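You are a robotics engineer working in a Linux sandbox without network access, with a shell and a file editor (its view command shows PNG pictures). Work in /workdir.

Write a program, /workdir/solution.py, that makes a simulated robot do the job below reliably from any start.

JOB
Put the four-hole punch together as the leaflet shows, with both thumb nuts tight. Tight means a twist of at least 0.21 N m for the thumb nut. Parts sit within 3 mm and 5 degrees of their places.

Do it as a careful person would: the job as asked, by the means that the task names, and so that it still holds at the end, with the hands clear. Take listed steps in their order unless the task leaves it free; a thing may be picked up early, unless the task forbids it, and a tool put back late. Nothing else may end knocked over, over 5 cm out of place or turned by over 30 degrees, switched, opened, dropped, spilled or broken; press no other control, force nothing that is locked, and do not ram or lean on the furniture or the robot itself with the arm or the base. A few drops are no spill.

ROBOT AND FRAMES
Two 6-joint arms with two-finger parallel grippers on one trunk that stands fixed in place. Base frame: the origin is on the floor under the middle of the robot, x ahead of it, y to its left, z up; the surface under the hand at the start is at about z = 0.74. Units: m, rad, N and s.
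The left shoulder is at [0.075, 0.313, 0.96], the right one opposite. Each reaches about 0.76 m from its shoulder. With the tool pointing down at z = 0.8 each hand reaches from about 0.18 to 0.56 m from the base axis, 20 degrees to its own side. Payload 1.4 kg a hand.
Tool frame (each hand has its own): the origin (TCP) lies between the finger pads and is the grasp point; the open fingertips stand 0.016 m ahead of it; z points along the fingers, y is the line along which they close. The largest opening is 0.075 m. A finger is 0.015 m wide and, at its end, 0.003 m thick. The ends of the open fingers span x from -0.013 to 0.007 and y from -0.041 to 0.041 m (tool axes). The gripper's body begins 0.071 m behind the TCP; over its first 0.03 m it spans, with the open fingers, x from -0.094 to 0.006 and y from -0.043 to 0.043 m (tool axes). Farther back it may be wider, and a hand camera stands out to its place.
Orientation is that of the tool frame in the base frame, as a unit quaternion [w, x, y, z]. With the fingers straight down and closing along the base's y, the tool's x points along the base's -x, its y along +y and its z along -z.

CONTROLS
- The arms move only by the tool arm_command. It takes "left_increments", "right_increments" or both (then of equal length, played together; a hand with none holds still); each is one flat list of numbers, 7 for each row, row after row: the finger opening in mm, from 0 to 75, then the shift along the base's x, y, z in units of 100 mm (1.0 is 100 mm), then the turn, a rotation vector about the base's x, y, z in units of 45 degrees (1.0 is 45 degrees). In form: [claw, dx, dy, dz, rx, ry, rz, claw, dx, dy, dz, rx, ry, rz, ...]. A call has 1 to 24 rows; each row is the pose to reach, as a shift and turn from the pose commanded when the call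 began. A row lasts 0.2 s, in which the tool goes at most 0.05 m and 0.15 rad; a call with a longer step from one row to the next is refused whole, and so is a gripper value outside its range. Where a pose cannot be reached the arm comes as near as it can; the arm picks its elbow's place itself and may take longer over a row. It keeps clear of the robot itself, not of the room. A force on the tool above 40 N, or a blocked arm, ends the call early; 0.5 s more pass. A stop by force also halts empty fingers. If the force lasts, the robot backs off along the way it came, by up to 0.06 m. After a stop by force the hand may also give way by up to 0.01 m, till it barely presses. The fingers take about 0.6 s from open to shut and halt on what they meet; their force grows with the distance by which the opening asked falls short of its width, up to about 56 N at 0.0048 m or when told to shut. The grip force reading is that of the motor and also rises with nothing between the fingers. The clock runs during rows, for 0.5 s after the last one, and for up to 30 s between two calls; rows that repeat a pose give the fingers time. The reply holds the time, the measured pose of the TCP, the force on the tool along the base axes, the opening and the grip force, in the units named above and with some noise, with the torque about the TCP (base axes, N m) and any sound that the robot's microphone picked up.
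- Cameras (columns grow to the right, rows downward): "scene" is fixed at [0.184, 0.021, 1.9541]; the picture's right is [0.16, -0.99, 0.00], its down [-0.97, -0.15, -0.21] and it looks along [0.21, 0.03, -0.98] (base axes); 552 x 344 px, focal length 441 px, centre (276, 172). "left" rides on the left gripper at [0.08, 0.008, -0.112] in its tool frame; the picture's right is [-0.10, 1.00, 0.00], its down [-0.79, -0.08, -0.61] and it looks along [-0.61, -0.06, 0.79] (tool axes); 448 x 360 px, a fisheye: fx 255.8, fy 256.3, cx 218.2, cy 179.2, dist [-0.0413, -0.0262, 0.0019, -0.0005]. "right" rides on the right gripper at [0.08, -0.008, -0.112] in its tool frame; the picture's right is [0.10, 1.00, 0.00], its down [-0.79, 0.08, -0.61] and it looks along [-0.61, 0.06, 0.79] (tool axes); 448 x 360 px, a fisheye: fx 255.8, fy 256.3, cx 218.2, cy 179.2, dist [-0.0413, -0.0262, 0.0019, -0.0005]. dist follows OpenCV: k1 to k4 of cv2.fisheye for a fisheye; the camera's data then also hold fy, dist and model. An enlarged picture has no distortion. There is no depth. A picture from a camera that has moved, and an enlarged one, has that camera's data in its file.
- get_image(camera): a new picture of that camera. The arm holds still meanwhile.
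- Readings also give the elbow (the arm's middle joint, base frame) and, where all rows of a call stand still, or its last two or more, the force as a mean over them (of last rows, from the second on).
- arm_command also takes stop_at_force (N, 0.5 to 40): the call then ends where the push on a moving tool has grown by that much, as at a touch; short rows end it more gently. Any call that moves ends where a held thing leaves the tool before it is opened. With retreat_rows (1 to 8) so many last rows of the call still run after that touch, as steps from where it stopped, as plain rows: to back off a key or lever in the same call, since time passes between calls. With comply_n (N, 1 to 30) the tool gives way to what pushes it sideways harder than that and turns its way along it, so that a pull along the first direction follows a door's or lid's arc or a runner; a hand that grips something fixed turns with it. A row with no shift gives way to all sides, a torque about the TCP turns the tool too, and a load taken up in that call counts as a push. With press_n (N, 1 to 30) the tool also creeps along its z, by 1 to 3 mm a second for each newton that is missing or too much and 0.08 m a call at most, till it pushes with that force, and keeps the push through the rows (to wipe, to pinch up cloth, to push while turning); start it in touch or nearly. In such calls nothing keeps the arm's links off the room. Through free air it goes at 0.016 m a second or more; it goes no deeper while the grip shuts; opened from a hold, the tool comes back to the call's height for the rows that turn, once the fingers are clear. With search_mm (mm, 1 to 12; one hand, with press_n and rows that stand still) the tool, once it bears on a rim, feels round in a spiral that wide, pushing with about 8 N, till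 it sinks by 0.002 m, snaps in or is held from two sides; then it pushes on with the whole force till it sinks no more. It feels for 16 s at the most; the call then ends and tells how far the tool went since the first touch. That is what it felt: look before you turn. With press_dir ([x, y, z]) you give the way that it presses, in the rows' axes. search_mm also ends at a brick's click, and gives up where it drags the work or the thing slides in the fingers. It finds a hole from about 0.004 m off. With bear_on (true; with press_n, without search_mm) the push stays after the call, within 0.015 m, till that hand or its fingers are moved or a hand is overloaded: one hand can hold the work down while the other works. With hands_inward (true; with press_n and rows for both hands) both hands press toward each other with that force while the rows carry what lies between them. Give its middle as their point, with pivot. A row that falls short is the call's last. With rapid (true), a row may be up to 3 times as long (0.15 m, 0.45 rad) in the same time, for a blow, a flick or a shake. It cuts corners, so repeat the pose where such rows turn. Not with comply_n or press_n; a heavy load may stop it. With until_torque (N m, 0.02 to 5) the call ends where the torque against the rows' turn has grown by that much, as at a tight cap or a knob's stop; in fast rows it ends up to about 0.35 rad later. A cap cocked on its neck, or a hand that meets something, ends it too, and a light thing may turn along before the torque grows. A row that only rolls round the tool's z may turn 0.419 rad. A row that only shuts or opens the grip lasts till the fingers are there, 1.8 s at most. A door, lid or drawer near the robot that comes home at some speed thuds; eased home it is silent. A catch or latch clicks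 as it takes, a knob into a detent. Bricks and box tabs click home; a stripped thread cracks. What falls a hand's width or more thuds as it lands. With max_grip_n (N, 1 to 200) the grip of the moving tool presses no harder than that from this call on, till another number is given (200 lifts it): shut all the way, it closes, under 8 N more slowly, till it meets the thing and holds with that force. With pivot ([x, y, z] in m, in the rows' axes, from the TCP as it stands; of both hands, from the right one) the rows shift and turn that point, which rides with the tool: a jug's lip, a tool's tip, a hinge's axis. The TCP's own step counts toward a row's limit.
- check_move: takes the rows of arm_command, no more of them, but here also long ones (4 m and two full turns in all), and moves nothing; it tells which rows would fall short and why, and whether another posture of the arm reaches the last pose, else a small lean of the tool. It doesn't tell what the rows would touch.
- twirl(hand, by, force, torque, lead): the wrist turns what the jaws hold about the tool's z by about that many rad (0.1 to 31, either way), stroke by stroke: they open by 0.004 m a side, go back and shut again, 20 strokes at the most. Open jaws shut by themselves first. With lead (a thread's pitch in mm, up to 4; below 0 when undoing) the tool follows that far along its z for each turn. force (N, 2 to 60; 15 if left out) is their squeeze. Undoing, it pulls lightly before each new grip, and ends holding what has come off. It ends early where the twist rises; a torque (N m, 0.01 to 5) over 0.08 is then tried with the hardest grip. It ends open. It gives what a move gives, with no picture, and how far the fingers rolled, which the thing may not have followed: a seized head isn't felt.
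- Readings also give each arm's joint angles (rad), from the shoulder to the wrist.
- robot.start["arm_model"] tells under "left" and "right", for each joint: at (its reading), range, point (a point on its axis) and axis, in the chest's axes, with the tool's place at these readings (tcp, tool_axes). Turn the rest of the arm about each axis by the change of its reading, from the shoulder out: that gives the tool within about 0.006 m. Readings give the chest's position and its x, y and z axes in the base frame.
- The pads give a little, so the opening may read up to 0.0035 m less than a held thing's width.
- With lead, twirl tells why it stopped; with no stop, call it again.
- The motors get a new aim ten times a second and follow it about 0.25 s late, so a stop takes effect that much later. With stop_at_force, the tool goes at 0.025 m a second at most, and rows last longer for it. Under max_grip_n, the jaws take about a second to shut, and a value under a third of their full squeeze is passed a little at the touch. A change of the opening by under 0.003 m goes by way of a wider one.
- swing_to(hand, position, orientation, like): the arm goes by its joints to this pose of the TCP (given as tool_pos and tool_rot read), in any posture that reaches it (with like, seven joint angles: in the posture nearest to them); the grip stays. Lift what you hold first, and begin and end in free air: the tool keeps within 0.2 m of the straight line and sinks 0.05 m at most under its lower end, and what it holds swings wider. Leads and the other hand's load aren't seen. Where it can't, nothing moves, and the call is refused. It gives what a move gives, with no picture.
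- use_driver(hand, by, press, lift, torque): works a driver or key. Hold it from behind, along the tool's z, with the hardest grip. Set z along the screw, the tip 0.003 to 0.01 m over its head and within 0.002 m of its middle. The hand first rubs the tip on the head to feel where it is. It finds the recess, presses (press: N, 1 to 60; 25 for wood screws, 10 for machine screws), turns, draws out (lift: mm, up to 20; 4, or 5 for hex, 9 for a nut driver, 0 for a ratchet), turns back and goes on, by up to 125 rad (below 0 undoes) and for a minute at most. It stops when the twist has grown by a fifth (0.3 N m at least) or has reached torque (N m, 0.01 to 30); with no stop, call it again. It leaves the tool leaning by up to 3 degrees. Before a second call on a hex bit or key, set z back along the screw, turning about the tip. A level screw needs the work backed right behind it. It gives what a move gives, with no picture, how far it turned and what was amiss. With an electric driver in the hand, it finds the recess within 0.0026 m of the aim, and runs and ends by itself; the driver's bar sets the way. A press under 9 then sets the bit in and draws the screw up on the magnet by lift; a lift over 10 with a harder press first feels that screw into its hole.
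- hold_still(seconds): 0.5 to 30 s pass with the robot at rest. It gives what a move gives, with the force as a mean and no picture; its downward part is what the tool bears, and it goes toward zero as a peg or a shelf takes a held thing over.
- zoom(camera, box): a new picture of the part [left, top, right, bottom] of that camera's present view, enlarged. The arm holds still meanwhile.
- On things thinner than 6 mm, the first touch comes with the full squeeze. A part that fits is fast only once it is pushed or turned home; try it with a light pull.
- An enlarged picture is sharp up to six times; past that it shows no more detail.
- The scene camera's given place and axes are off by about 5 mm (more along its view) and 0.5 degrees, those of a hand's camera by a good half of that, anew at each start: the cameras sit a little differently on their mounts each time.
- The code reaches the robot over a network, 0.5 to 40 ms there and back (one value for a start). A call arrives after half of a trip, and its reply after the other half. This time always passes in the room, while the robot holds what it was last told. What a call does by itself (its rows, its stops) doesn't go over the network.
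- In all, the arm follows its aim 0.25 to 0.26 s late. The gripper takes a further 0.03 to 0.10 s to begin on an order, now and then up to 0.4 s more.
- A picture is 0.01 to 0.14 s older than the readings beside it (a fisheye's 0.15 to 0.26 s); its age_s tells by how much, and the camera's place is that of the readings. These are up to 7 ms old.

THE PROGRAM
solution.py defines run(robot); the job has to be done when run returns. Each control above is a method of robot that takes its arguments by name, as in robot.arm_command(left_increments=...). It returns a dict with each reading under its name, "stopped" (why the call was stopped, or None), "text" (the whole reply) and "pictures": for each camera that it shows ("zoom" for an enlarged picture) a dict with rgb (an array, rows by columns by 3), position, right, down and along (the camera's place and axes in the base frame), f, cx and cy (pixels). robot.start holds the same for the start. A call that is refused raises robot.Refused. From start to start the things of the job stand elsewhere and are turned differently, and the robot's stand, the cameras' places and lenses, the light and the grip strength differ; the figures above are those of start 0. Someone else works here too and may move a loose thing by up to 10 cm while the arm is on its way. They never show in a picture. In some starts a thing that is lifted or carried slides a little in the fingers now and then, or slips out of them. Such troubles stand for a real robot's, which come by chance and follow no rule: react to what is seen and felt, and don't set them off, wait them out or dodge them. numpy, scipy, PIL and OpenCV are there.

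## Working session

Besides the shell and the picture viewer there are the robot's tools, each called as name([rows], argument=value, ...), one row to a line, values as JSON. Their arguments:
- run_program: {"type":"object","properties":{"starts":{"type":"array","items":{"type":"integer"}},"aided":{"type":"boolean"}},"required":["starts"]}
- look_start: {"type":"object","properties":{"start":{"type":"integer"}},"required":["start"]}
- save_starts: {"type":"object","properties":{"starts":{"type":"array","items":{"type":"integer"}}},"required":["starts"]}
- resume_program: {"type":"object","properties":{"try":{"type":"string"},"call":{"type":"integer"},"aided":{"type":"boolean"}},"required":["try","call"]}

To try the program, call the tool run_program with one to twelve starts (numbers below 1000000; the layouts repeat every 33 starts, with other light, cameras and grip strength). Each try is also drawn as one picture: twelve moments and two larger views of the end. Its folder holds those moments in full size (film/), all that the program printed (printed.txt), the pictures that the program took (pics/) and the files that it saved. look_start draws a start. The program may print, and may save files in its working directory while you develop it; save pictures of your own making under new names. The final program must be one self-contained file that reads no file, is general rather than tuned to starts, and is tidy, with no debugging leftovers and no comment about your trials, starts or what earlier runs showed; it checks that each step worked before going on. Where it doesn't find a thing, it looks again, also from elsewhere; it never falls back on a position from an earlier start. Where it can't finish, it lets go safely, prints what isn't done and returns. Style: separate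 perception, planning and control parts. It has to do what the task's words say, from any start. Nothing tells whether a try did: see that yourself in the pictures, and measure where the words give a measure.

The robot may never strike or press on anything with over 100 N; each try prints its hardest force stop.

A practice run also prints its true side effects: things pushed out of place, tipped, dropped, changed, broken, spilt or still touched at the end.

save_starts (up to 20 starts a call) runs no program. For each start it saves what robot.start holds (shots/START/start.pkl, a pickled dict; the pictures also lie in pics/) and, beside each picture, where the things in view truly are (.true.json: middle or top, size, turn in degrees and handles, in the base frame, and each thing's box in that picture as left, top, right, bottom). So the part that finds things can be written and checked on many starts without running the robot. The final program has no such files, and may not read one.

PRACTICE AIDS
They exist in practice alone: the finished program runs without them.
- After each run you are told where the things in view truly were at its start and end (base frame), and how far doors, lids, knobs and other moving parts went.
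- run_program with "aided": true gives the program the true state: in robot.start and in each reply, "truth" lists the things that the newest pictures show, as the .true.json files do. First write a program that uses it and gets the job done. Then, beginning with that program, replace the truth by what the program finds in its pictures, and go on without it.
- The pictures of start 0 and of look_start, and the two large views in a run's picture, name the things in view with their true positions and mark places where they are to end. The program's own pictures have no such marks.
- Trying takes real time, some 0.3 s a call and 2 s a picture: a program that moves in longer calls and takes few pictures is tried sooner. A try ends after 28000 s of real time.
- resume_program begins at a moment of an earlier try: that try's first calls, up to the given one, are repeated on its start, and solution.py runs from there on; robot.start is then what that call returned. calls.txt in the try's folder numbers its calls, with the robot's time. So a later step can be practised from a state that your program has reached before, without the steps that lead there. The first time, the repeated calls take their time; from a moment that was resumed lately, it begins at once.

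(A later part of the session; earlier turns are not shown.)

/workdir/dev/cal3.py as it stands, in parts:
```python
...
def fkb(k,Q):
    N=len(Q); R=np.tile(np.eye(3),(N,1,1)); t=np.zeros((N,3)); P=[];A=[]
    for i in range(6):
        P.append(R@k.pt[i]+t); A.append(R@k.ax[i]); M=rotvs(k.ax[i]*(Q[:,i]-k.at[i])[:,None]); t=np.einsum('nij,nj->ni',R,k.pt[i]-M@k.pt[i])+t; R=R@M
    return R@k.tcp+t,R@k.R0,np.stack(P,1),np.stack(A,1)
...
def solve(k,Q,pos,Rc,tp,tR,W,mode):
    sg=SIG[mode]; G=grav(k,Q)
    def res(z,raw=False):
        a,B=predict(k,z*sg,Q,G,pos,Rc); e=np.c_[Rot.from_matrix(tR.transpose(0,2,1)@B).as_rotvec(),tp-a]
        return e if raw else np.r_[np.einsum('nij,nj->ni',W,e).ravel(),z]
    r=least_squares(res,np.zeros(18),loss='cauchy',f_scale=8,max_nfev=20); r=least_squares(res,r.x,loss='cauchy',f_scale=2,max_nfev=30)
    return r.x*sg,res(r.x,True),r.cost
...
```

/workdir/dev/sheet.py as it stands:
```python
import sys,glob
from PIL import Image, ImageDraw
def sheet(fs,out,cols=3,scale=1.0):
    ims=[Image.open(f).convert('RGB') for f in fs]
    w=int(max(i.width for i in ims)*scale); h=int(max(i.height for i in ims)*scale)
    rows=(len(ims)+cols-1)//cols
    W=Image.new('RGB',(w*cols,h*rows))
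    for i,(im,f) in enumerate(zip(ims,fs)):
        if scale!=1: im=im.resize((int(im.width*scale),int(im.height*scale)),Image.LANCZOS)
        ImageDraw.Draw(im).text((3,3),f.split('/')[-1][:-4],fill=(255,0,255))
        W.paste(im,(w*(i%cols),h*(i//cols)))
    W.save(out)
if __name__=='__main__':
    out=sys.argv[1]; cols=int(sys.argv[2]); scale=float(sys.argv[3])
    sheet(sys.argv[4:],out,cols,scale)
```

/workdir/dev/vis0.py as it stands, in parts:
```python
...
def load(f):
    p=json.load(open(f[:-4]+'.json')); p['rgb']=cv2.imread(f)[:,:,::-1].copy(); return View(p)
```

View /tmp/a.png

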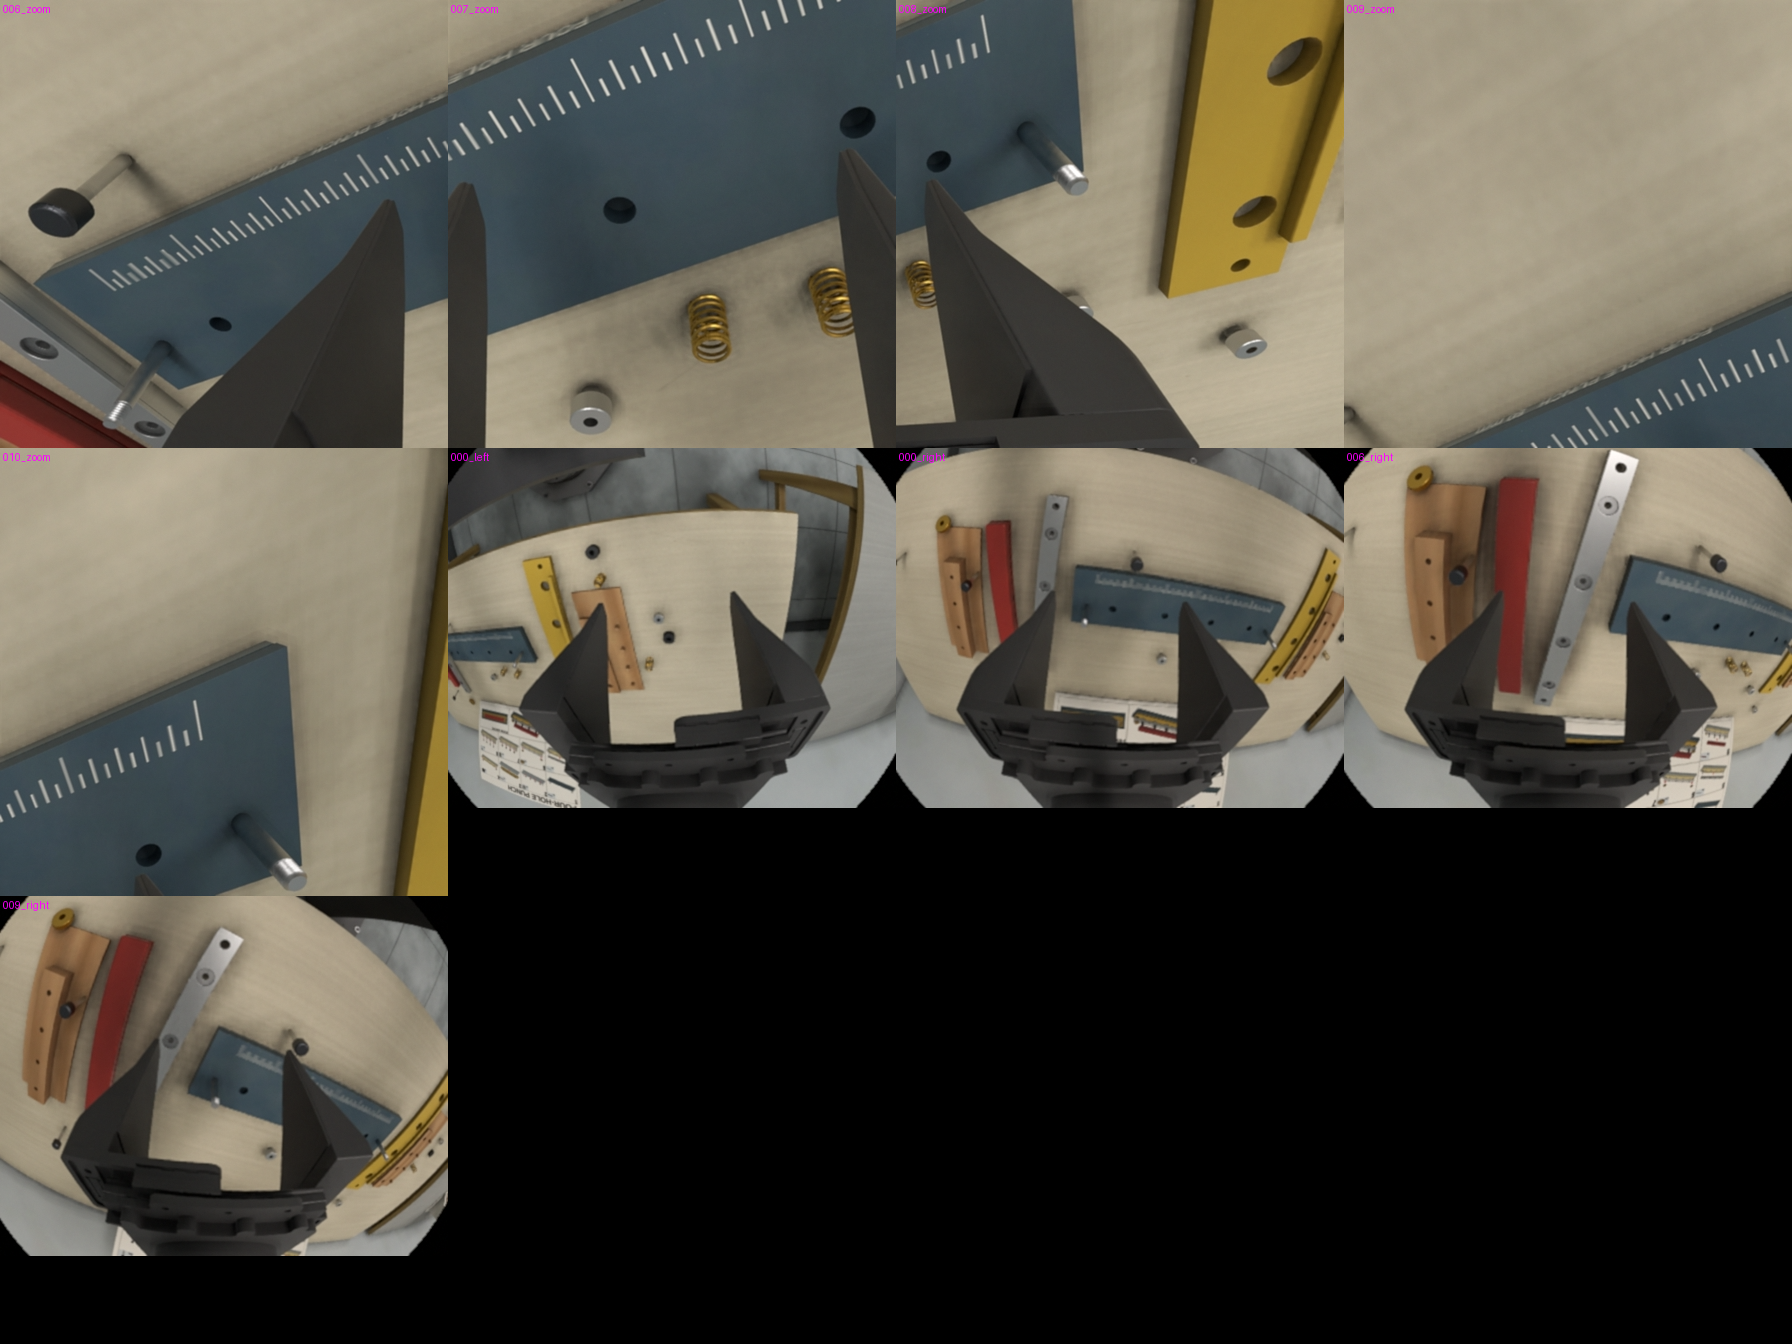

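View /tmp/b.png

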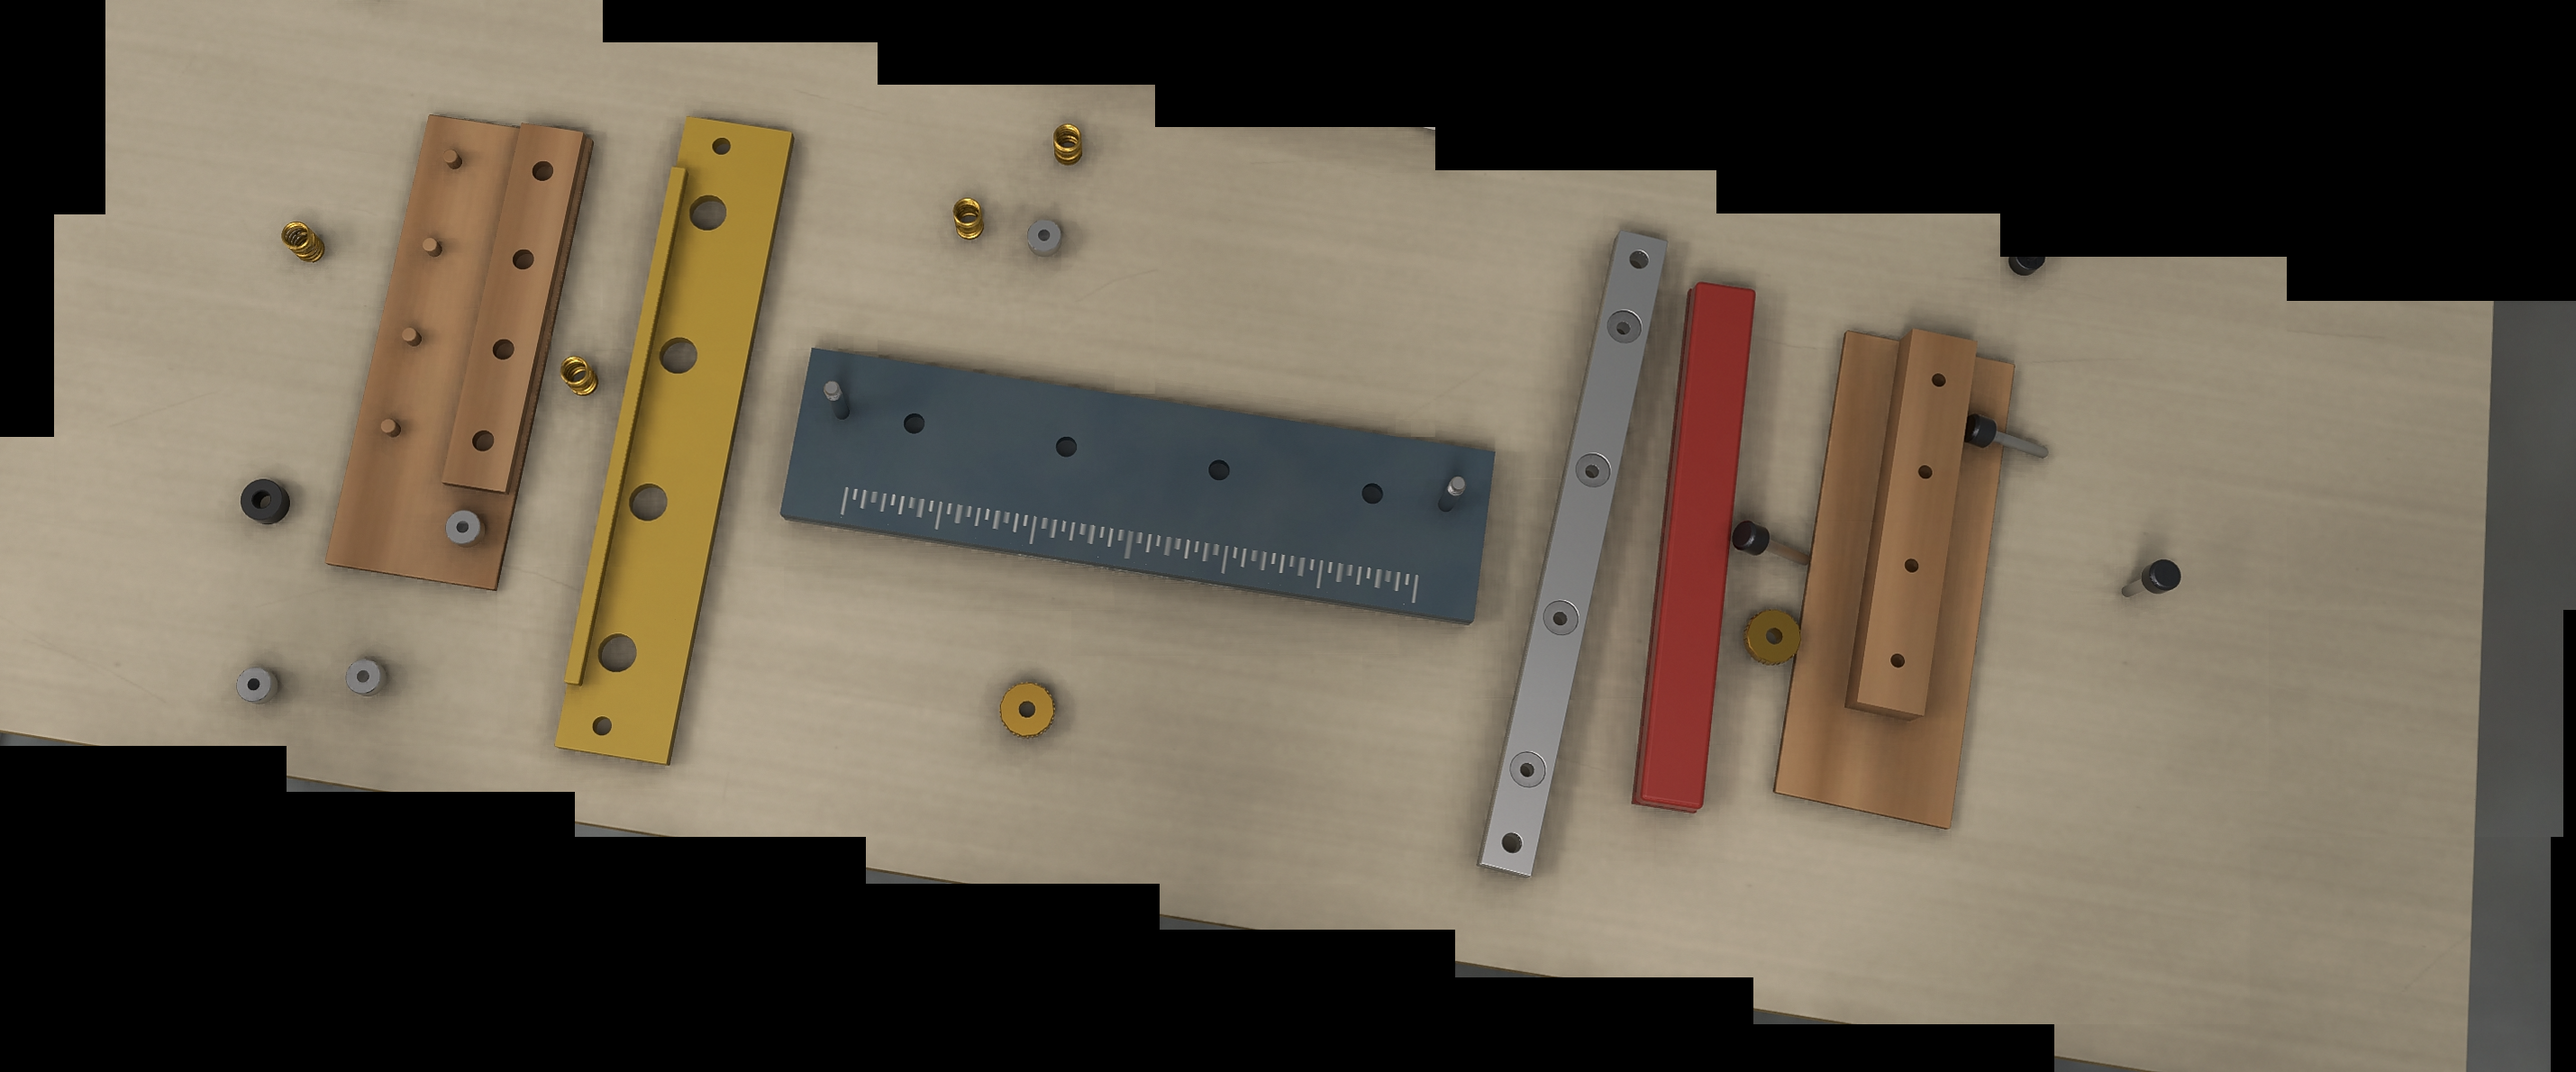

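```bash
cd /workdir; cat > dev/err1.py <<'E'
from cal3 import *
import itertools
def skew(v): 
    z=0*v[...,0]; return np.stack([np.stack([z,-v[...,2],v[...,1]],-1),np.stack([v[...,2],z,-v[...,0]],-1),np.stack([-v[...,1],v[...,0],z],-1)],-2)
def data(s,h):
    k,Q,pos,Rc,tp,tR,W,g=pickle.load(open(f'/tmp/cal{s}c.pkl','rb'))[h][:8]
    k2,Q2,pos2,Rc2,tp2,tR2,W2,_=pickle.load(open(f'/tmp/cal{s}b.pkl','rb'))[h]
    return k,np.r_[Q[g],Q2],np.r_[pos[g],pos2],np.r_[Rc[g],Rc2],np.r_[tp[g],tp2],np.r_[tR[g],tR2],np.r_[W[g],W2],g.sum()
if __name__=='__main__':
 for s in (9,15):
  for h in ('left','right'):
    k,Q,pos,Rc,tp,tR,W,n=data(s,h)
    p,R,P,A=fkb(k,Q); C=tR.transpose(0,2,1)@Rc; d=tp+np.einsum('nij,nj->ni',C,p-pos)-p; w=Rot.from_matrix(C).as_rotvec()
    print(s,h,n)
    if s==15 and h=='left' or s==9 and h=='right':
      for i in np.argsort(Q[:,5]): print('Z' if i<n else ' ',Q[i],'d',np.round(d[i]*1e3,1),'w',np.round(np.degrees(w[i]),1),'dt',np.round(R[i].T@d[i]*1e3,1),'wt',np.round(np.degrees(R[i].T@w[i]),1))
E
OMP_NUM_THREADS=1 python3 dev/err1.py; python3 - <<'E'
import json,glob,numpy as np
for s in range(20):
    T=json.load(open(f'/workdir/shots/{s}/pics/000_scene.true.json'))['things']
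    b=[t for t in T if t['name']=='punch base']
    if not b: print(s,'none'); continue
    b=b[0]; c=np.array(b['centre'][:2]); a=np.radians(b['yaw']); u=np.array([np.cos(a),np.sin(a)]); v=np.array([-u[1],u[0]])
    print(s,c,b['yaw'],[ [round(float(np.linalg.norm(c+u*x+v*.013-[.06,y])),3) for y in (.3,-.3)] for x in(-.158,0,.158)])
E
```

```text
9 left 15
9 right 21
  [ 0.4  -0.34  2.27  0.89  1.16 -0.87] d [2.1 0.4 0.5] w [-1.7 -0.7  2.3] dt [-1. -2. -0.] wt [-0.2  1.5 -2.5]
  [-0.09  0.07  2.16  0.7   1.33 -0.84] d [-1.2 -1.5  1.3] w [-1.2  0.3  2.5] dt [ 1.4 -0.3 -1.8] wt [-0.2  1.  -2.5]
  [-0.03  0.14  1.93  0.83  1.46 -0.45] d [-1.6 -2.3  3.7] w [-1.5  1.   2.7] dt [ 1.4 -1.5 -4.1] wt [ 0.2  1.6 -2.9]
Z [ 0.38  0.37  1.74  0.78  1.48 -0.35] d [ 3.5 -3.7 -2.1] w [-1.5  0.6  2.8] dt [ 0.5 -5.1  2. ] wt [-0.   1.5 -2.9]
Z [ 0.55  0.7   1.38  0.8   1.49 -0.28] d [ 6.  -7.2 -1. ] w [-1.9  1.7  2.6] dt [ 1.5 -9.3  0.6] wt [-0.7  2.6 -2.5]
Z [ 0.36  0.33  1.97  0.49  1.49 -0.22] d [ 2.  -4.1 -3.4] w [-1.7  0.2  2.9] dt [ 1.8 -4.5  3. ] wt [ 0.2  1.1 -3.1]
Z [ 0.28  0.96  0.9   1.42  1.6  -0.17] d [ 5.  -4.1 -2.3] w [-0.2  1.2  3. ] dt [-3.  -5.8  1.8] wt [ 0.   1.2 -3. ]
  [ 0.18  0.53  1.54  1.16  1.58 -0.1 ] d [ 1.  -1.9  2.5] w [-0.7  1.1  2.9] dt [-0.3 -2.1 -2.5] wt [ 0.7  1.2 -2.8]
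  [ 0.01  0.15  2.13  0.85  1.57 -0.02] d [-3.3 -2.7  3.2] w [-0.8  0.9  2.4] dt [ 3.3 -2.6 -3.2] wt [ 0.7  0.9 -2.4]
  [ 0.4   0.98  0.73  1.3   1.57 -0.01] d [ 2.3 -5.3 -2.5] w [-0.9  0.9  3.1] dt [ 0.3 -5.8  2.5] wt [ 0.1  1.2 -3.1]
  [ 0.71  0.61  1.16  1.36  1.56 -0.01] d [ 3.5 -0.4  0.1] w [-1.5  0.7  3. ] dt [-2.4 -2.6 -0. ] wt [ 0.6  1.5 -3. ]
  [-0.01 -0.27  2.35  0.79  1.57 -0.01] d [-7.5  0.4  2.4] w [-1.6  0.8  2.2] dt [ 6.6  0.3 -4.3] wt [ 1.   0.8 -2.6]
  [ 0.81  0.43  1.79  0.57  1.57 -0.01] d [ 2.9 -2.5 -2.9] w [-2.6  0.   2.5] dt [ 0.9 -3.8  2.8] wt [ 0.8  1.9 -3. ]
Z [ 0.56  0.58  1.44  0.64  1.56 -0.01] d [ 1.5 -6.  -1.7] w [-3.   0.4  2.1] dt [ 2.5 -5.9  0.6] wt [ 1.1  2.  -2.9]
  [ 0.12  0.64  1.21  1.29  1.57 -0.  ] d [ 1.2 -3.9  1.8] w [-0.9  1.2  2.6] dt [-0.7 -4.  -1.8] wt [ 0.7  1.3 -2.6]
  [ 0.01  0.56  1.55  1.01  1.57 -0.  ] d [-2.5 -1.9  4.2] w [-1.   0.8  2.9] dt [ 2.4 -1.9 -4.2] wt [ 0.9  0.8 -2.9]
  [ 0.72  0.07  1.91  0.85  1.57 -0.  ] d [ 1.2 -1.3 -0.5] w [-2.3  0.1  2.6] dt [ 0.2 -1.8  0.5] wt [ 0.8  1.6 -3. ]
  [ 0.65  0.75  1.1   1.22  1.56 -0.  ] d [ 2.9 -2.  -1.6] w [-1.5  0.6  3.1] dt [-1.  -3.3  1.7] wt [ 0.7  1.4 -3.1]
  [ 0.2  -0.23  2.19  0.96  1.57 -0.  ] d [-6.9 -0.2  3.4] w [-1.8  0.7  2.2] dt [ 5.9  1.2 -4.8] wt [ 1.1  1.  -2.5]
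  [0.63 0.36 1.73 1.04 1.57 0.  ] d [ 2.4 -1.9  0.1] w [-1.4  0.5  2.7] dt [-0.9 -3.  -0.1] wt [ 0.8  1.2 -2.7]
  [0.5  0.74 1.02 1.37 1.57 0.  ] d [ 4.  -3.8  0.2] w [-1.   1.1  3. ] dt [-1.7 -5.3 -0.2] wt [ 0.3  1.4 -3. ]
  [0.52 0.02 1.96 0.72 1.57 0.  ] d [ 0.4 -2.5 -0.6] w [-2.6  0.3  2.3] dt [ 1.  -2.4  0.1] wt [ 0.9  1.5 -3. ]
  [0.51 0.51 1.39 0.78 1.58 0.  ] d [ 1.8 -5.2  0.1] w [-3.2  0.6  2. ] dt [ 0.8 -5.4 -0.5] wt [ 1.3  2.1 -2.9]
Z [0.27 0.63 1.31 1.19 1.57 0.01] d [ 2.6 -5.4 -1.4] w [-0.7  1.   2.9] dt [-1.1 -5.9  1.4] wt [ 0.4  1.1 -2.9]
Z [0.24 0.86 1.03 1.41 1.56 0.1 ] d [ 7.5 -4.7  2. ] w [-0.5  3.2  2.8] dt [-6.3 -5.7 -3. ] wt [ 0.5  3.3 -2.8]
Z [0.67 1.01 0.72 1.41 1.57 0.11] d [ 3.5 -5.1 -3.8] w [-0.8  0.8  3.4] dt [-0.3 -6.1  3.8] wt [ 0.3  1.1 -3.4]
Z [0.49 0.78 1.23 1.02 1.59 0.18] d [ 1.2 -5.1 -3.4] w [-1.1  0.5  3.2] dt [ 0.8 -5.2  3.3] wt [ 0.6  0.9 -3.3]
  [0.87 0.71 1.12 0.91 1.69 0.28] d [ 2.5 -5.1 -3.2] w [-2.5  0.2  2.9] dt [ 1.8 -5.7  2.6] wt [ 0.7  1.6 -3.4]
Z [0.53 0.86 1.03 1.26 1.56 0.32] d [ 1.5 -5.  -3.1] w [-0.8  0.5  3.3] dt [-0.5 -5.2  3. ] wt [ 0.8  0.7 -3.2]
Z [0.57 0.61 1.52 0.8  1.64 0.32] d [ 1.2 -6.5 -4. ] w [-1.6  0.5  3. ] dt [ 1.2 -6.6  3.9] wt [ 0.7  0.9 -3.3]
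Z [0.54 0.68 1.35 0.98 1.61 0.32] d [ 1.2 -6.8 -3.7] w [-1.3  0.6  3. ] dt [ 0.8 -7.   3.6] wt [ 0.7  0.9 -3.1]
Z [0.58 0.88 0.97 1.31 1.56 0.36] d [ 2.7 -6.7 -3.2] w [-0.8  0.4  3. ] dt [-1.3 -7.2  3.1] wt [ 0.8  0.5 -3. ]
Z [0.46 0.98 0.81 1.39 1.56 0.39] d [ 1.9 -6.3 -3.3] w [-0.6  0.3  3. ] dt [-1.6 -6.4  3.3] wt [ 0.7  0.4 -3. ]
Z [0.37 0.86 1.07 1.11 1.61 0.47] d [-0.6 -6.3 -3.3] w [-1.   0.7  3. ] dt [ 0.3 -6.4  3.2] wt [ 0.7  0.6 -3.1]
  [0.85 1.02 0.7  1.29 1.63 0.49] d [ 1.2 -6.9 -2.7] w [-1.5  0.3  3.3] dt [ 1.6 -6.9  2.5] wt [ 0.9  0.9 -3.5]
Z [0.65 0.81 1.1  1.11 1.64 0.53] d [ 0.  -5.5 -4.3] w [-1.4  0.6  3.3] dt [ 1.2 -5.4  4.2] wt [ 0.9  0.7 -3.5]
Z [0.52 0.48 1.55 0.79 1.78 0.56] d [-1.5 -5.7 -4.2] w [-1.9  0.9  3. ] dt [ 2.6 -5.8  3.5] wt [ 0.8  0.7 -3.5]
  [0.34 1.02 0.71 1.41 1.57 0.75] d [-2.3 -4.3 -2.7] w [-0.7  0.9  3.2] dt [ 0.4 -4.9  2.7] wt [ 1.   0.6 -3.2]
Z [0.64 0.43 1.71 0.67 1.93 0.78] d [-0.9 -7.6 -4.6] w [-2.4  1.   2.7] dt [ 1.6 -7.6  4.4] wt [ 1.   0.5 -3.5]
Z [0.5  0.93 0.85 1.33 1.61 1.03] d [-3.  -5.2 -4.1] w [-1.   0.4  3.1] dt [ 0.1 -6.   4. ] wt [ 0.9 -0.1 -3.2]
Z [0.39 0.42 1.67 0.87 1.88 1.03] d [-4.5 -3.9 -3.4] w [-1.4  1.5  3. ] dt [ 2.3 -5.8  2.8] wt [ 0.9  0.3 -3.5]
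Z [0.73 1.03 0.78 1.29 2.04 1.5 ] d [-3.4 -5.5 -4.7] w [-2.   1.3  2.8] dt [ 0.9 -6.3  4.8] wt [ 0.9 -0.4 -3.5]
15 left 7
  [ 0.52  0.37  1.65  0.98  1.47 -0.57] d [ 5.2 11.7 -3.3] w [ 6.6  6.  -1.5] dt [8.5 9.9 1.8] wt [2.6 8.6 1. ]
  [ 0.7   0.41  1.57  0.82  1.4  -0.43] d [  9.1  15.8 -13.3] w [ 7.5  4.9 -1.1] dt [15.1 14.7  8.1] wt [1.8 8.8 0.4]
Z [ 0.49  1.44  0.01  1.57  1.57 -0.17] d [-33.8  30.  -16.3] w [ 5.8  7.  -1.5] dt [46.9  2.3 10.3] wt [-0.   9.1  1.7]
  [ 0.1   0.3   1.95  0.63  1.52 -0.17] d [-0.9  5.  -4.5] w [ 3.5  7.9 -1.1] dt [3.4 4.6 3.7] wt [-0.9  8.6  1.4]
Z [ 0.55  1.41  0.01  1.57  1.5  -0.14] d [-23.6  33.2 -16.7] w [ 6.8  9.9 -1.7] dt [41.6 10.6  9.7] wt [ 1.5 12.   0.9]
Z [ 0.59  1.4   0.04  1.54  1.51 -0.12] d [-20.   32.  -14.9] w [ 6.2 12.3 -1.8] dt [38.1 11.3  8.3] wt [ 3.6 13.4  0.7]
Z [ 0.57  1.36  0.04  1.55  1.55 -0.08] d [-20.   27.8 -18.9] w [ 6.1 11.9 -2.1] dt [35.8 10.  12.1] wt [ 2.7 13.1  1.5]
Z [ 0.6   1.39  0.04  1.54  1.57 -0.02] d [-26.5  31.2 -13.9] w [ 6.4  9.2 -1.9] dt [41.4 10.1  7.2] wt [ 0.5 11.2  1.8]
  [ 0.56  0.44  1.58  1.12  1.57 -0.01] d [ 9.9 14.9  0.6] w [ 5.9  6.1 -1.5] dt [-0.3 17.8 -0.6] wt [-1.7  8.3  1.5]
  [ 0.07  0.16  2.12  0.85  1.57 -0.01] d [-2.7  6.  10.9] w [ 3.1  8.1 -1.4] dt [  3.    5.7 -10.9] wt [-2.5  8.3  1.4]
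  [ 0.53  0.35  1.73  0.61  1.57 -0.01] d [  5.6  12.  -14.1] w [ 6.7  6.  -0.9] dt [ 7.3 13.1 12.2] wt [-2.1  8.6  2.1]
  [0.63 0.87 0.82 1.31 1.57 0.  ] d [  2.1  20.5 -14.9] w [ 7.6  7.  -1.5] dt [12.2 17.8 13.4] wt [-1.9 10.1  1.7]
  [0.44 0.24 1.89 0.64 1.57 0.  ] d [  2.8  10.3 -10.1] w [ 6.2  6.6 -0.9] dt [ 5.4 10.6  8.7] wt [-2.3  8.6  1.9]
  [0.38 0.42 1.66 0.87 1.57 0.01] d [ 4.2 17.5 -3.9] w [ 4.8  7.4 -1.8] dt [ 3.2 17.8  3.3] wt [-1.4  8.6  2.1]
  [ 0.05 -0.01  2.1   1.04  1.56  0.01] d [-2.9  8.2 17.5] w [ 3.1  8.5 -1.1] dt [  3.2   7.9 -17.6] wt [-2.8  8.7  1. ]
Z [0.56 1.44 0.02 1.55 1.59 0.47] d [-27.2  13.3  -6.6] w [ 6.2 11.9 -1.7] dt [28.9 10.9  2.6] wt [-4.8 12.5  1.9]
Z [0.66 1.43 0.01 1.55 1.54 0.95] d [-21.1   8.5   0.4] w [ 6.6 13.4 -2.2] dt [17.6 13.9 -3.7] wt [-10.   11.2   1.3]
15 right 21
0 [0.465 0.05 ] -90.0 [[0.428, 0.658], [0.487, 0.545], [0.584, 0.46]]
1 [ 0.354 -0.172] 148.0 [[0.706, 0.422], [0.562, 0.31], [0.428, 0.252]]
2 [ 0.448 -0.031] -89.0 [[0.434, 0.584], [0.52, 0.483], [0.634, 0.419]]
3 [0.418 0.022] -91.0 [[0.393, 0.608], [0.464, 0.491], [0.571, 0.403]]
4 [ 0.463 -0.067] -90.0 [[0.466, 0.571], [0.555, 0.477], [0.67, 0.423]]
5 [0.443 0.049] -95.0 [[0.421, 0.651], [0.469, 0.527], [0.56, 0.427]]
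6 [0.454 0.027] 81.0 [[0.556, 0.396], [0.468, 0.504], [0.422, 0.632]]
7 [0.486 0.045] -83.0 [[0.431, 0.655], [0.507, 0.559], [0.615, 0.496]]
8 [ 0.537 -0.041] 101.0 [[0.702, 0.505], [0.577, 0.53], [0.473, 0.598]]
9 [ 0.465 -0.05 ] -90.0 [[0.46, 0.584], [0.545, 0.487], [0.658, 0.428]]
10 [0.365 0.05 ] -90.0 [[0.331, 0.599], [0.405, 0.473], [0.517, 0.371]]
11 [ 0.47  -0.155] -88.0 [[0.512, 0.516], [0.621, 0.447], [0.747, 0.429]]
12 [ 0.456 -0.001] -92.0 [[0.439, 0.617], [0.508, 0.506], [0.611, 0.427]]
13 [ 0.444 -0.159] -89.0 [[0.496, 0.495], [0.607, 0.421], [0.735, 0.4]]
14 [0.371 0.055] -92.0 [[0.341, 0.609], [0.406, 0.48], [0.514, 0.374]]
15 [ 0.469 -0.061] -89.0 [[0.466, 0.578], [0.555, 0.485], [0.67, 0.432]]
16 [ 0.378 -0.216] 170.0 [[0.729, 0.473], [0.616, 0.324], [0.526, 0.188]]
17 [0.346 0.054] -98.0 [[0.334, 0.601], [0.388, 0.462], [0.49, 0.339]]
18 [ 0.465 -0.08 ] -90.0 [[0.473, 0.564], [0.565, 0.472], [0.681, 0.423]]
19 [0.47  0.044] -91.0 [[0.437, 0.658], [0.495, 0.545], [0.59, 0.459]]
```

```bash
cd /workdir; cat > dev/err2.py <<'E'
from err1 import *
def feats(k,Q):
    p,R,P,A=fkb(k,Q); N=len(Q); I=np.tile(np.eye(3),(N,1,1)); Z=0*I
    rad=np.cross(A[:,1],[0,0,1.]); F=np.stack([rad,A[:,1],0*rad+[0,0,1.]],2)
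    Jp=np.cross(A,p[:,None]-P).transpose(0,2,1); Jw=A.transpose(0,2,1); G=grav(k,Q); Gm=G-G.mean(0)
    c=lambda w,d: np.concatenate([w,d],1)
    return dict(joint=(c(Jw,Jp),.08),jrot=(c(Jw,0*Jp),.08),jpos=(c(0*Jw,Jp),.08),base=(c(Z,I),.05),az=(c(Z,F),.05),tool=(c(Z,R),.02),toolw=(c(R,Z),.01),basew=(c(I,Z),.05),
      grav=(c(Jw,Jp)*G[:,None]*[0,.3,.3,1,1,1],.02),gravw=(c(Jw,0*Jp)*G[:,None]*[0,.3,.3,1,1,1],.02),
      nuis=(c(I,-skew(p-[.46,-.05,.74]))[:,:,2:],.006),nuis2=(c(Z,I),.001),tool0=(c(Z,R),.003)),p,R
def trial(D,names,verbose=False):
    k,Q,pos,Rc,tp,tR,W,n=D; F,p,R=feats(k,Q); C=tR.transpose(0,2,1)@Rc; d=tp+np.einsum('nij,nj->ni',C,p-pos)-p; w=Rot.from_matrix(C).as_rotvec(); y=np.c_[w,d]
    names=names+['nuis','nuis2','toolw','tool0']; X=np.concatenate([F[a][0]*F[a][1] for a in names],2)
    T=np.tile(np.eye(6),(len(Q),1,1)); T[:,3:,:3]=-skew(tp-p-d); Wt=W@T
    Xw=Wt@X; yw=np.einsum('nij,nj->ni',Wt,y); wt=np.ones(len(Q))
    for it in range(10):
        H=np.einsum('n,nij,nik->jk',wt,Xw,Xw)+np.eye(X.shape[2]); z=np.linalg.solve(H,np.einsum('n,nij,ni->j',wt,Xw,yw)); r=yw-Xw@z; wt=1/(1+(r*r).sum(1)/12)
    e=y-X@z; cost=12*np.log(1+(r*r).sum(1)/12).sum()+z@z+np.linalg.slogdet(H)[1]
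    o=0; s=''
    for a in names:
        m=F[a][0].shape[2]; s+=' %s %s'%(a,np.round(z[o:o+m]*F[a][1]*1e3)); o+=m
    return cost,np.degrees(np.median(abs(e[:,:3]),0)),np.median(abs(e[:,3:]),0)*1e3,s
if __name__=='__main__':
  DS=[]
  for s in (8,9,15):
    for h in('left','right'):
        D=data(s,h) if s!=8 else (*pickle.load(open(f'/tmp/cal{s}b.pkl','rb'))[h][:7],0)
        g=D[1][:,2]>0.9; DS.append((D[0],*[a[g] for a in D[1:7]],0))
  for names in (['joint'],['joint','grav'],['joint','base'],['joint','az'],['joint','tool'],['jrot','base'],['jrot','az'],['jrot','tool'],['jrot','jpos'],['joint','grav','base'],['joint','grav','az'],['joint','grav','tool'],['joint','basew'],['jrot','jpos','grav','gravw','base','az','tool','basew']):
    R=[trial(D,names) for D in DS]; print(names,np.round([r[0] for r in R]),'%.0f'%sum(r[0] for r in R))
  for D in DS: print(len(D[1]),*trial(D,['jrot','jpos','base'])[1:])
E
OMP_NUM_THREADS=1 python3 dev/err2.py
```

```text
['joint'] [315. 326. 415. 544. 237. 616.] 2454
['joint', 'grav'] [319. 316. 404. 523. 236. 594.] 2392
['joint', 'base'] [310. 286. 382. 542. 189. 636.] 2344
['joint', 'az'] [327. 336. 406. 521. 224. 582.] 2396
['joint', 'tool'] [322. 329. 421. 551. 242. 626.] 2491
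['jrot', 'base'] [334. 346. 596. 612. 293. 607.] 2788
['jrot', 'az'] [337. 352. 576. 593. 316. 609.] 2782
['jrot', 'tool'] [335. 359. 648. 643. 325. 621.] 2930
['jrot', 'jpos'] [320. 319. 430. 529. 246. 540.] 2385
['joint', 'grav', 'base'] [303. 281. 363. 536. 182. 612.] 2277
['joint', 'grav', 'az'] [323. 334. 395. 524. 224. 579.] 2380
['joint', 'grav', 'tool'] [329. 323. 413. 534. 241. 605.] 2445
['joint', 'basew'] [302. 320. 395. 525. 242. 521.] 2305
['jrot', 'jpos', 'grav', 'gravw', 'base', 'az', 'tool', 'basew'] [301. 297. 383. 543. 207. 566.] 2297
19 [0.31 0.47 0.21] [2.76 1.52 1.48]  jrot [-14.   3.   3.   3.  11.  64.] jpos [  8.  36.   3. -25.  36.  83.] base [-4.  3. 12.] nuis [0.] nuis2 [-0.  0.  0.] toolw [10.  0. -1.] tool0 [ 0. -3. -4.]
18 [0.45 0.61 0.56] [2.73 3.14 2.29]  jrot [ -4. -11. -11. -11.  -4.  26.] jpos [  5.  15. -21. -14.   4.  61.] base [-7. -4. -2.] nuis [-0.] nuis2 [-0. -0. -0.] toolw [11.  3.  0.] tool0 [ 4.  2. -5.]
23 [0.24 0.28 0.12] [1.47 0.78 0.9 ]  jrot [-10.  23.  23.  23.  -9. -15.] jpos [ 5. 37.  9. 40. -1. 13.] base [15.  2.  7.] nuis [-0.] nuis2 [0. 0. 0.] toolw [-1.  3.  0.] tool0 [-1. -0. -5.]
35 [0.37 0.15 0.22] [1.19 0.81 1.15]  jrot [ -5.   7.   7.   7.   8. -59.] jpos [ -8.  15. -10.  26. -20. -66.] base [ 3.  1. -6.] nuis [-0.] nuis2 [ 0.  0. -0.] toolw [-3.  1. -1.] tool0 [-2. -2. -7.]
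9 [0.17 0.21 0.19] [1.47 0.87 1.09]  jrot [-10.  49.  49.  49.  48. -41.] jpos [ 41.  55.  -2. 117.  89. -16.] base [31. -1.  9.] nuis [-0.] nuis2 [ 0. -0.  0.] toolw [15.  1.  1.] tool0 [-4.  1. -4.]
44 [0.2  0.18 0.17] [0.61 0.88 1.1 ]  jrot [ -6.  -1.  -1.  -1.  20. -17.] jpos [-4. 17. -5.  4. -4.  9.] base [ 1.  1. -1.] nuis [-0.] nuis2 [ 0.  0. -0.] toolw [ 2.  2. -0.] tool0 [-1.  0. -3.]
```

```bash
cd /workdir; python3 - <<'E'
import json,glob,numpy as np
for s in range(20):
    T={}
    for c in('scene','left','right'):
        for t in json.load(open(f'/workdir/shots/{s}/pics/000_{c}.true.json'))['things']: T[(t['name'],tuple(t['centre']))]=t
    o=[]
    for t in T.values():
        c=np.array(t['centre'][:2]); d=min(np.linalg.norm(c-[.06,y]) for y in(.3,-.3))
        if d>0.56 or d<0.2: o.append('%s %.3f (%.2f %.2f)'%(t['name'].split()[-1],d,*c))
    print(s,len(T),[ (t['name'].split()[0],t['centre'][:2],t['yaw']) for t in T.values() if t['name'].split()[-1] not in('die','spring','pin','collar','base')],o)
E
python3 dev/sheet.py /tmp/a.png 4 0.9 $(for s in $(seq 0 19); do echo shots/$s/pics/000_scene.png; done)
```

```text
0 16 [('paper', [0.457, 0.293], 0.0)] ['spring 0.611 (0.64 0.12)', 'pin 0.610 (0.66 -0.40)', 'collar 0.663 (0.69 0.51)']
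1 16 [('paper', [0.365, 0.08], 1.0)] ['die 0.196 (0.26 0.30)', 'spring 0.142 (0.18 0.23)', 'pin 0.611 (0.64 -0.49)', 'die 0.591 (0.57 -0.01)', 'spring 0.582 (0.64 0.32)']
2 16 [('paper', [0.575, 0.009], -84.0)] ['pin 0.638 (0.68 -0.47)', 'spring 0.631 (0.69 0.32)', 'pin 0.590 (0.65 -0.37)', 'bed 0.592 (0.57 0.01)']
3 16 [('paper', [0.553, 0.508], -170.0)] ['die 0.608 (0.67 0.24)']
4 16 [('paper', [0.36, 0.033], -91.0)] ['die 0.644 (0.70 0.31)', 'collar 0.590 (0.59 0.04)']
5 16 [('paper', [0.48, 0.288], 0.0)] ['die 0.631 (0.69 0.26)', 'pin 0.609 (0.63 -0.08)', 'die 0.646 (0.67 0.09)', 'spring 0.596 (0.64 0.43)', 'pin 0.597 (0.66 -0.34)', 'collar 0.583 (0.64 0.37)']
6 16 [('paper', [0.221, 0.003], -96.0), ('guide', [0.389, -0.259], 6.0)] ['spring 0.146 (0.21 0.30)', 'pin 0.607 (0.67 -0.30)']
7 16 [('paper', [0.485, 0.287], 1.0)] ['pin 0.704 (0.76 -0.24)', 'die 0.609 (0.62 0.05)', 'pin 0.657 (0.72 -0.32)', 'die 0.614 (0.65 0.47)', 'pin 0.601 (0.66 -0.34)']
8 16 [('paper', [0.48, 0.188], 0.0)] ['pin 0.633 (0.69 -0.37)', 'spring 0.708 (0.77 0.29)', 'pin 0.594 (0.64 -0.16)', 'spring 0.601 (0.66 0.30)', 'pin 0.674 (0.73 -0.30)']
9 16 [('paper', [0.457, 0.213], -3.0)] ['die 0.564 (0.57 -0.07)', 'spring 0.570 (0.55 -0.00)', 'pin 0.630 (0.68 -0.40)', 'die 0.581 (0.61 0.12)', 'die 0.635 (0.69 0.22)']
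10 16 [('paper', [0.368, 0.295], 0.0)] ['die 0.567 (0.62 0.38)']
11 16 [('paper', [0.48, 0.088], 0.0), ('guide', [0.441, -0.391], 0.0)] ['die 0.616 (0.67 0.26)', 'pin 0.696 (0.74 -0.44)', 'spring 0.660 (0.70 0.15)', 'pin 0.616 (0.67 -0.39)']
12 16 [('paper', [0.529, 0.241], 1.0)] ['spring 0.586 (0.65 0.32)', 'pin 0.589 (0.61 -0.08)', 'die 0.568 (0.60 0.14)', 'pin 0.608 (0.60 -0.03)', 'collar 0.613 (0.63 0.08)']
13 16 [('paper', [0.487, 0.081], 1.0)] ['spring 0.638 (0.70 0.25)', 'pin 0.610 (0.66 -0.43)', 'die 0.607 (0.66 0.19)']
14 16 [('paper', [0.38, 0.288], 0.0)] ['die 0.184 (0.23 0.36)', 'spring 0.183 (0.18 0.44)', 'spring 0.602 (0.65 0.41)']
15 16 [('paper', [0.444, 0.179], 1.0)] ['spring 0.641 (0.64 0.02)', 'die 0.596 (0.59 -0.04)', 'spring 0.621 (0.68 0.25)', 'spring 0.604 (0.66 0.32)', 'pin 0.599 (0.64 -0.44)']
16 16 [('paper', [0.348, -0.012], 1.0)] ['die 0.586 (0.60 0.08)', 'spring 0.572 (0.56 0.03)', 'pin 0.665 (0.64 -0.63)']
17 16 [('paper', [0.452, 0.289], 0.0)] ['spring 0.562 (0.60 0.13)', 'die 0.583 (0.60 0.09)', 'collar 0.726 (0.79 0.35)', 'collar 0.656 (0.71 0.36)']
18 16 [('paper', [0.453, 0.195], 0.0)] ['die 0.652 (0.66 -0.04)', 'pin 0.584 (0.63 -0.43)', 'pin 0.621 (0.65 -0.11)', 'spring 0.601 (0.63 0.11)', 'pin 0.591 (0.64 -0.19)', 'collar 0.616 (0.62 0.06)']
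19 16 [('paper', [0.48, 0.288], 0.0)] ['die 0.665 (0.72 0.35)', 'pin 0.564 (0.62 -0.26)']
```

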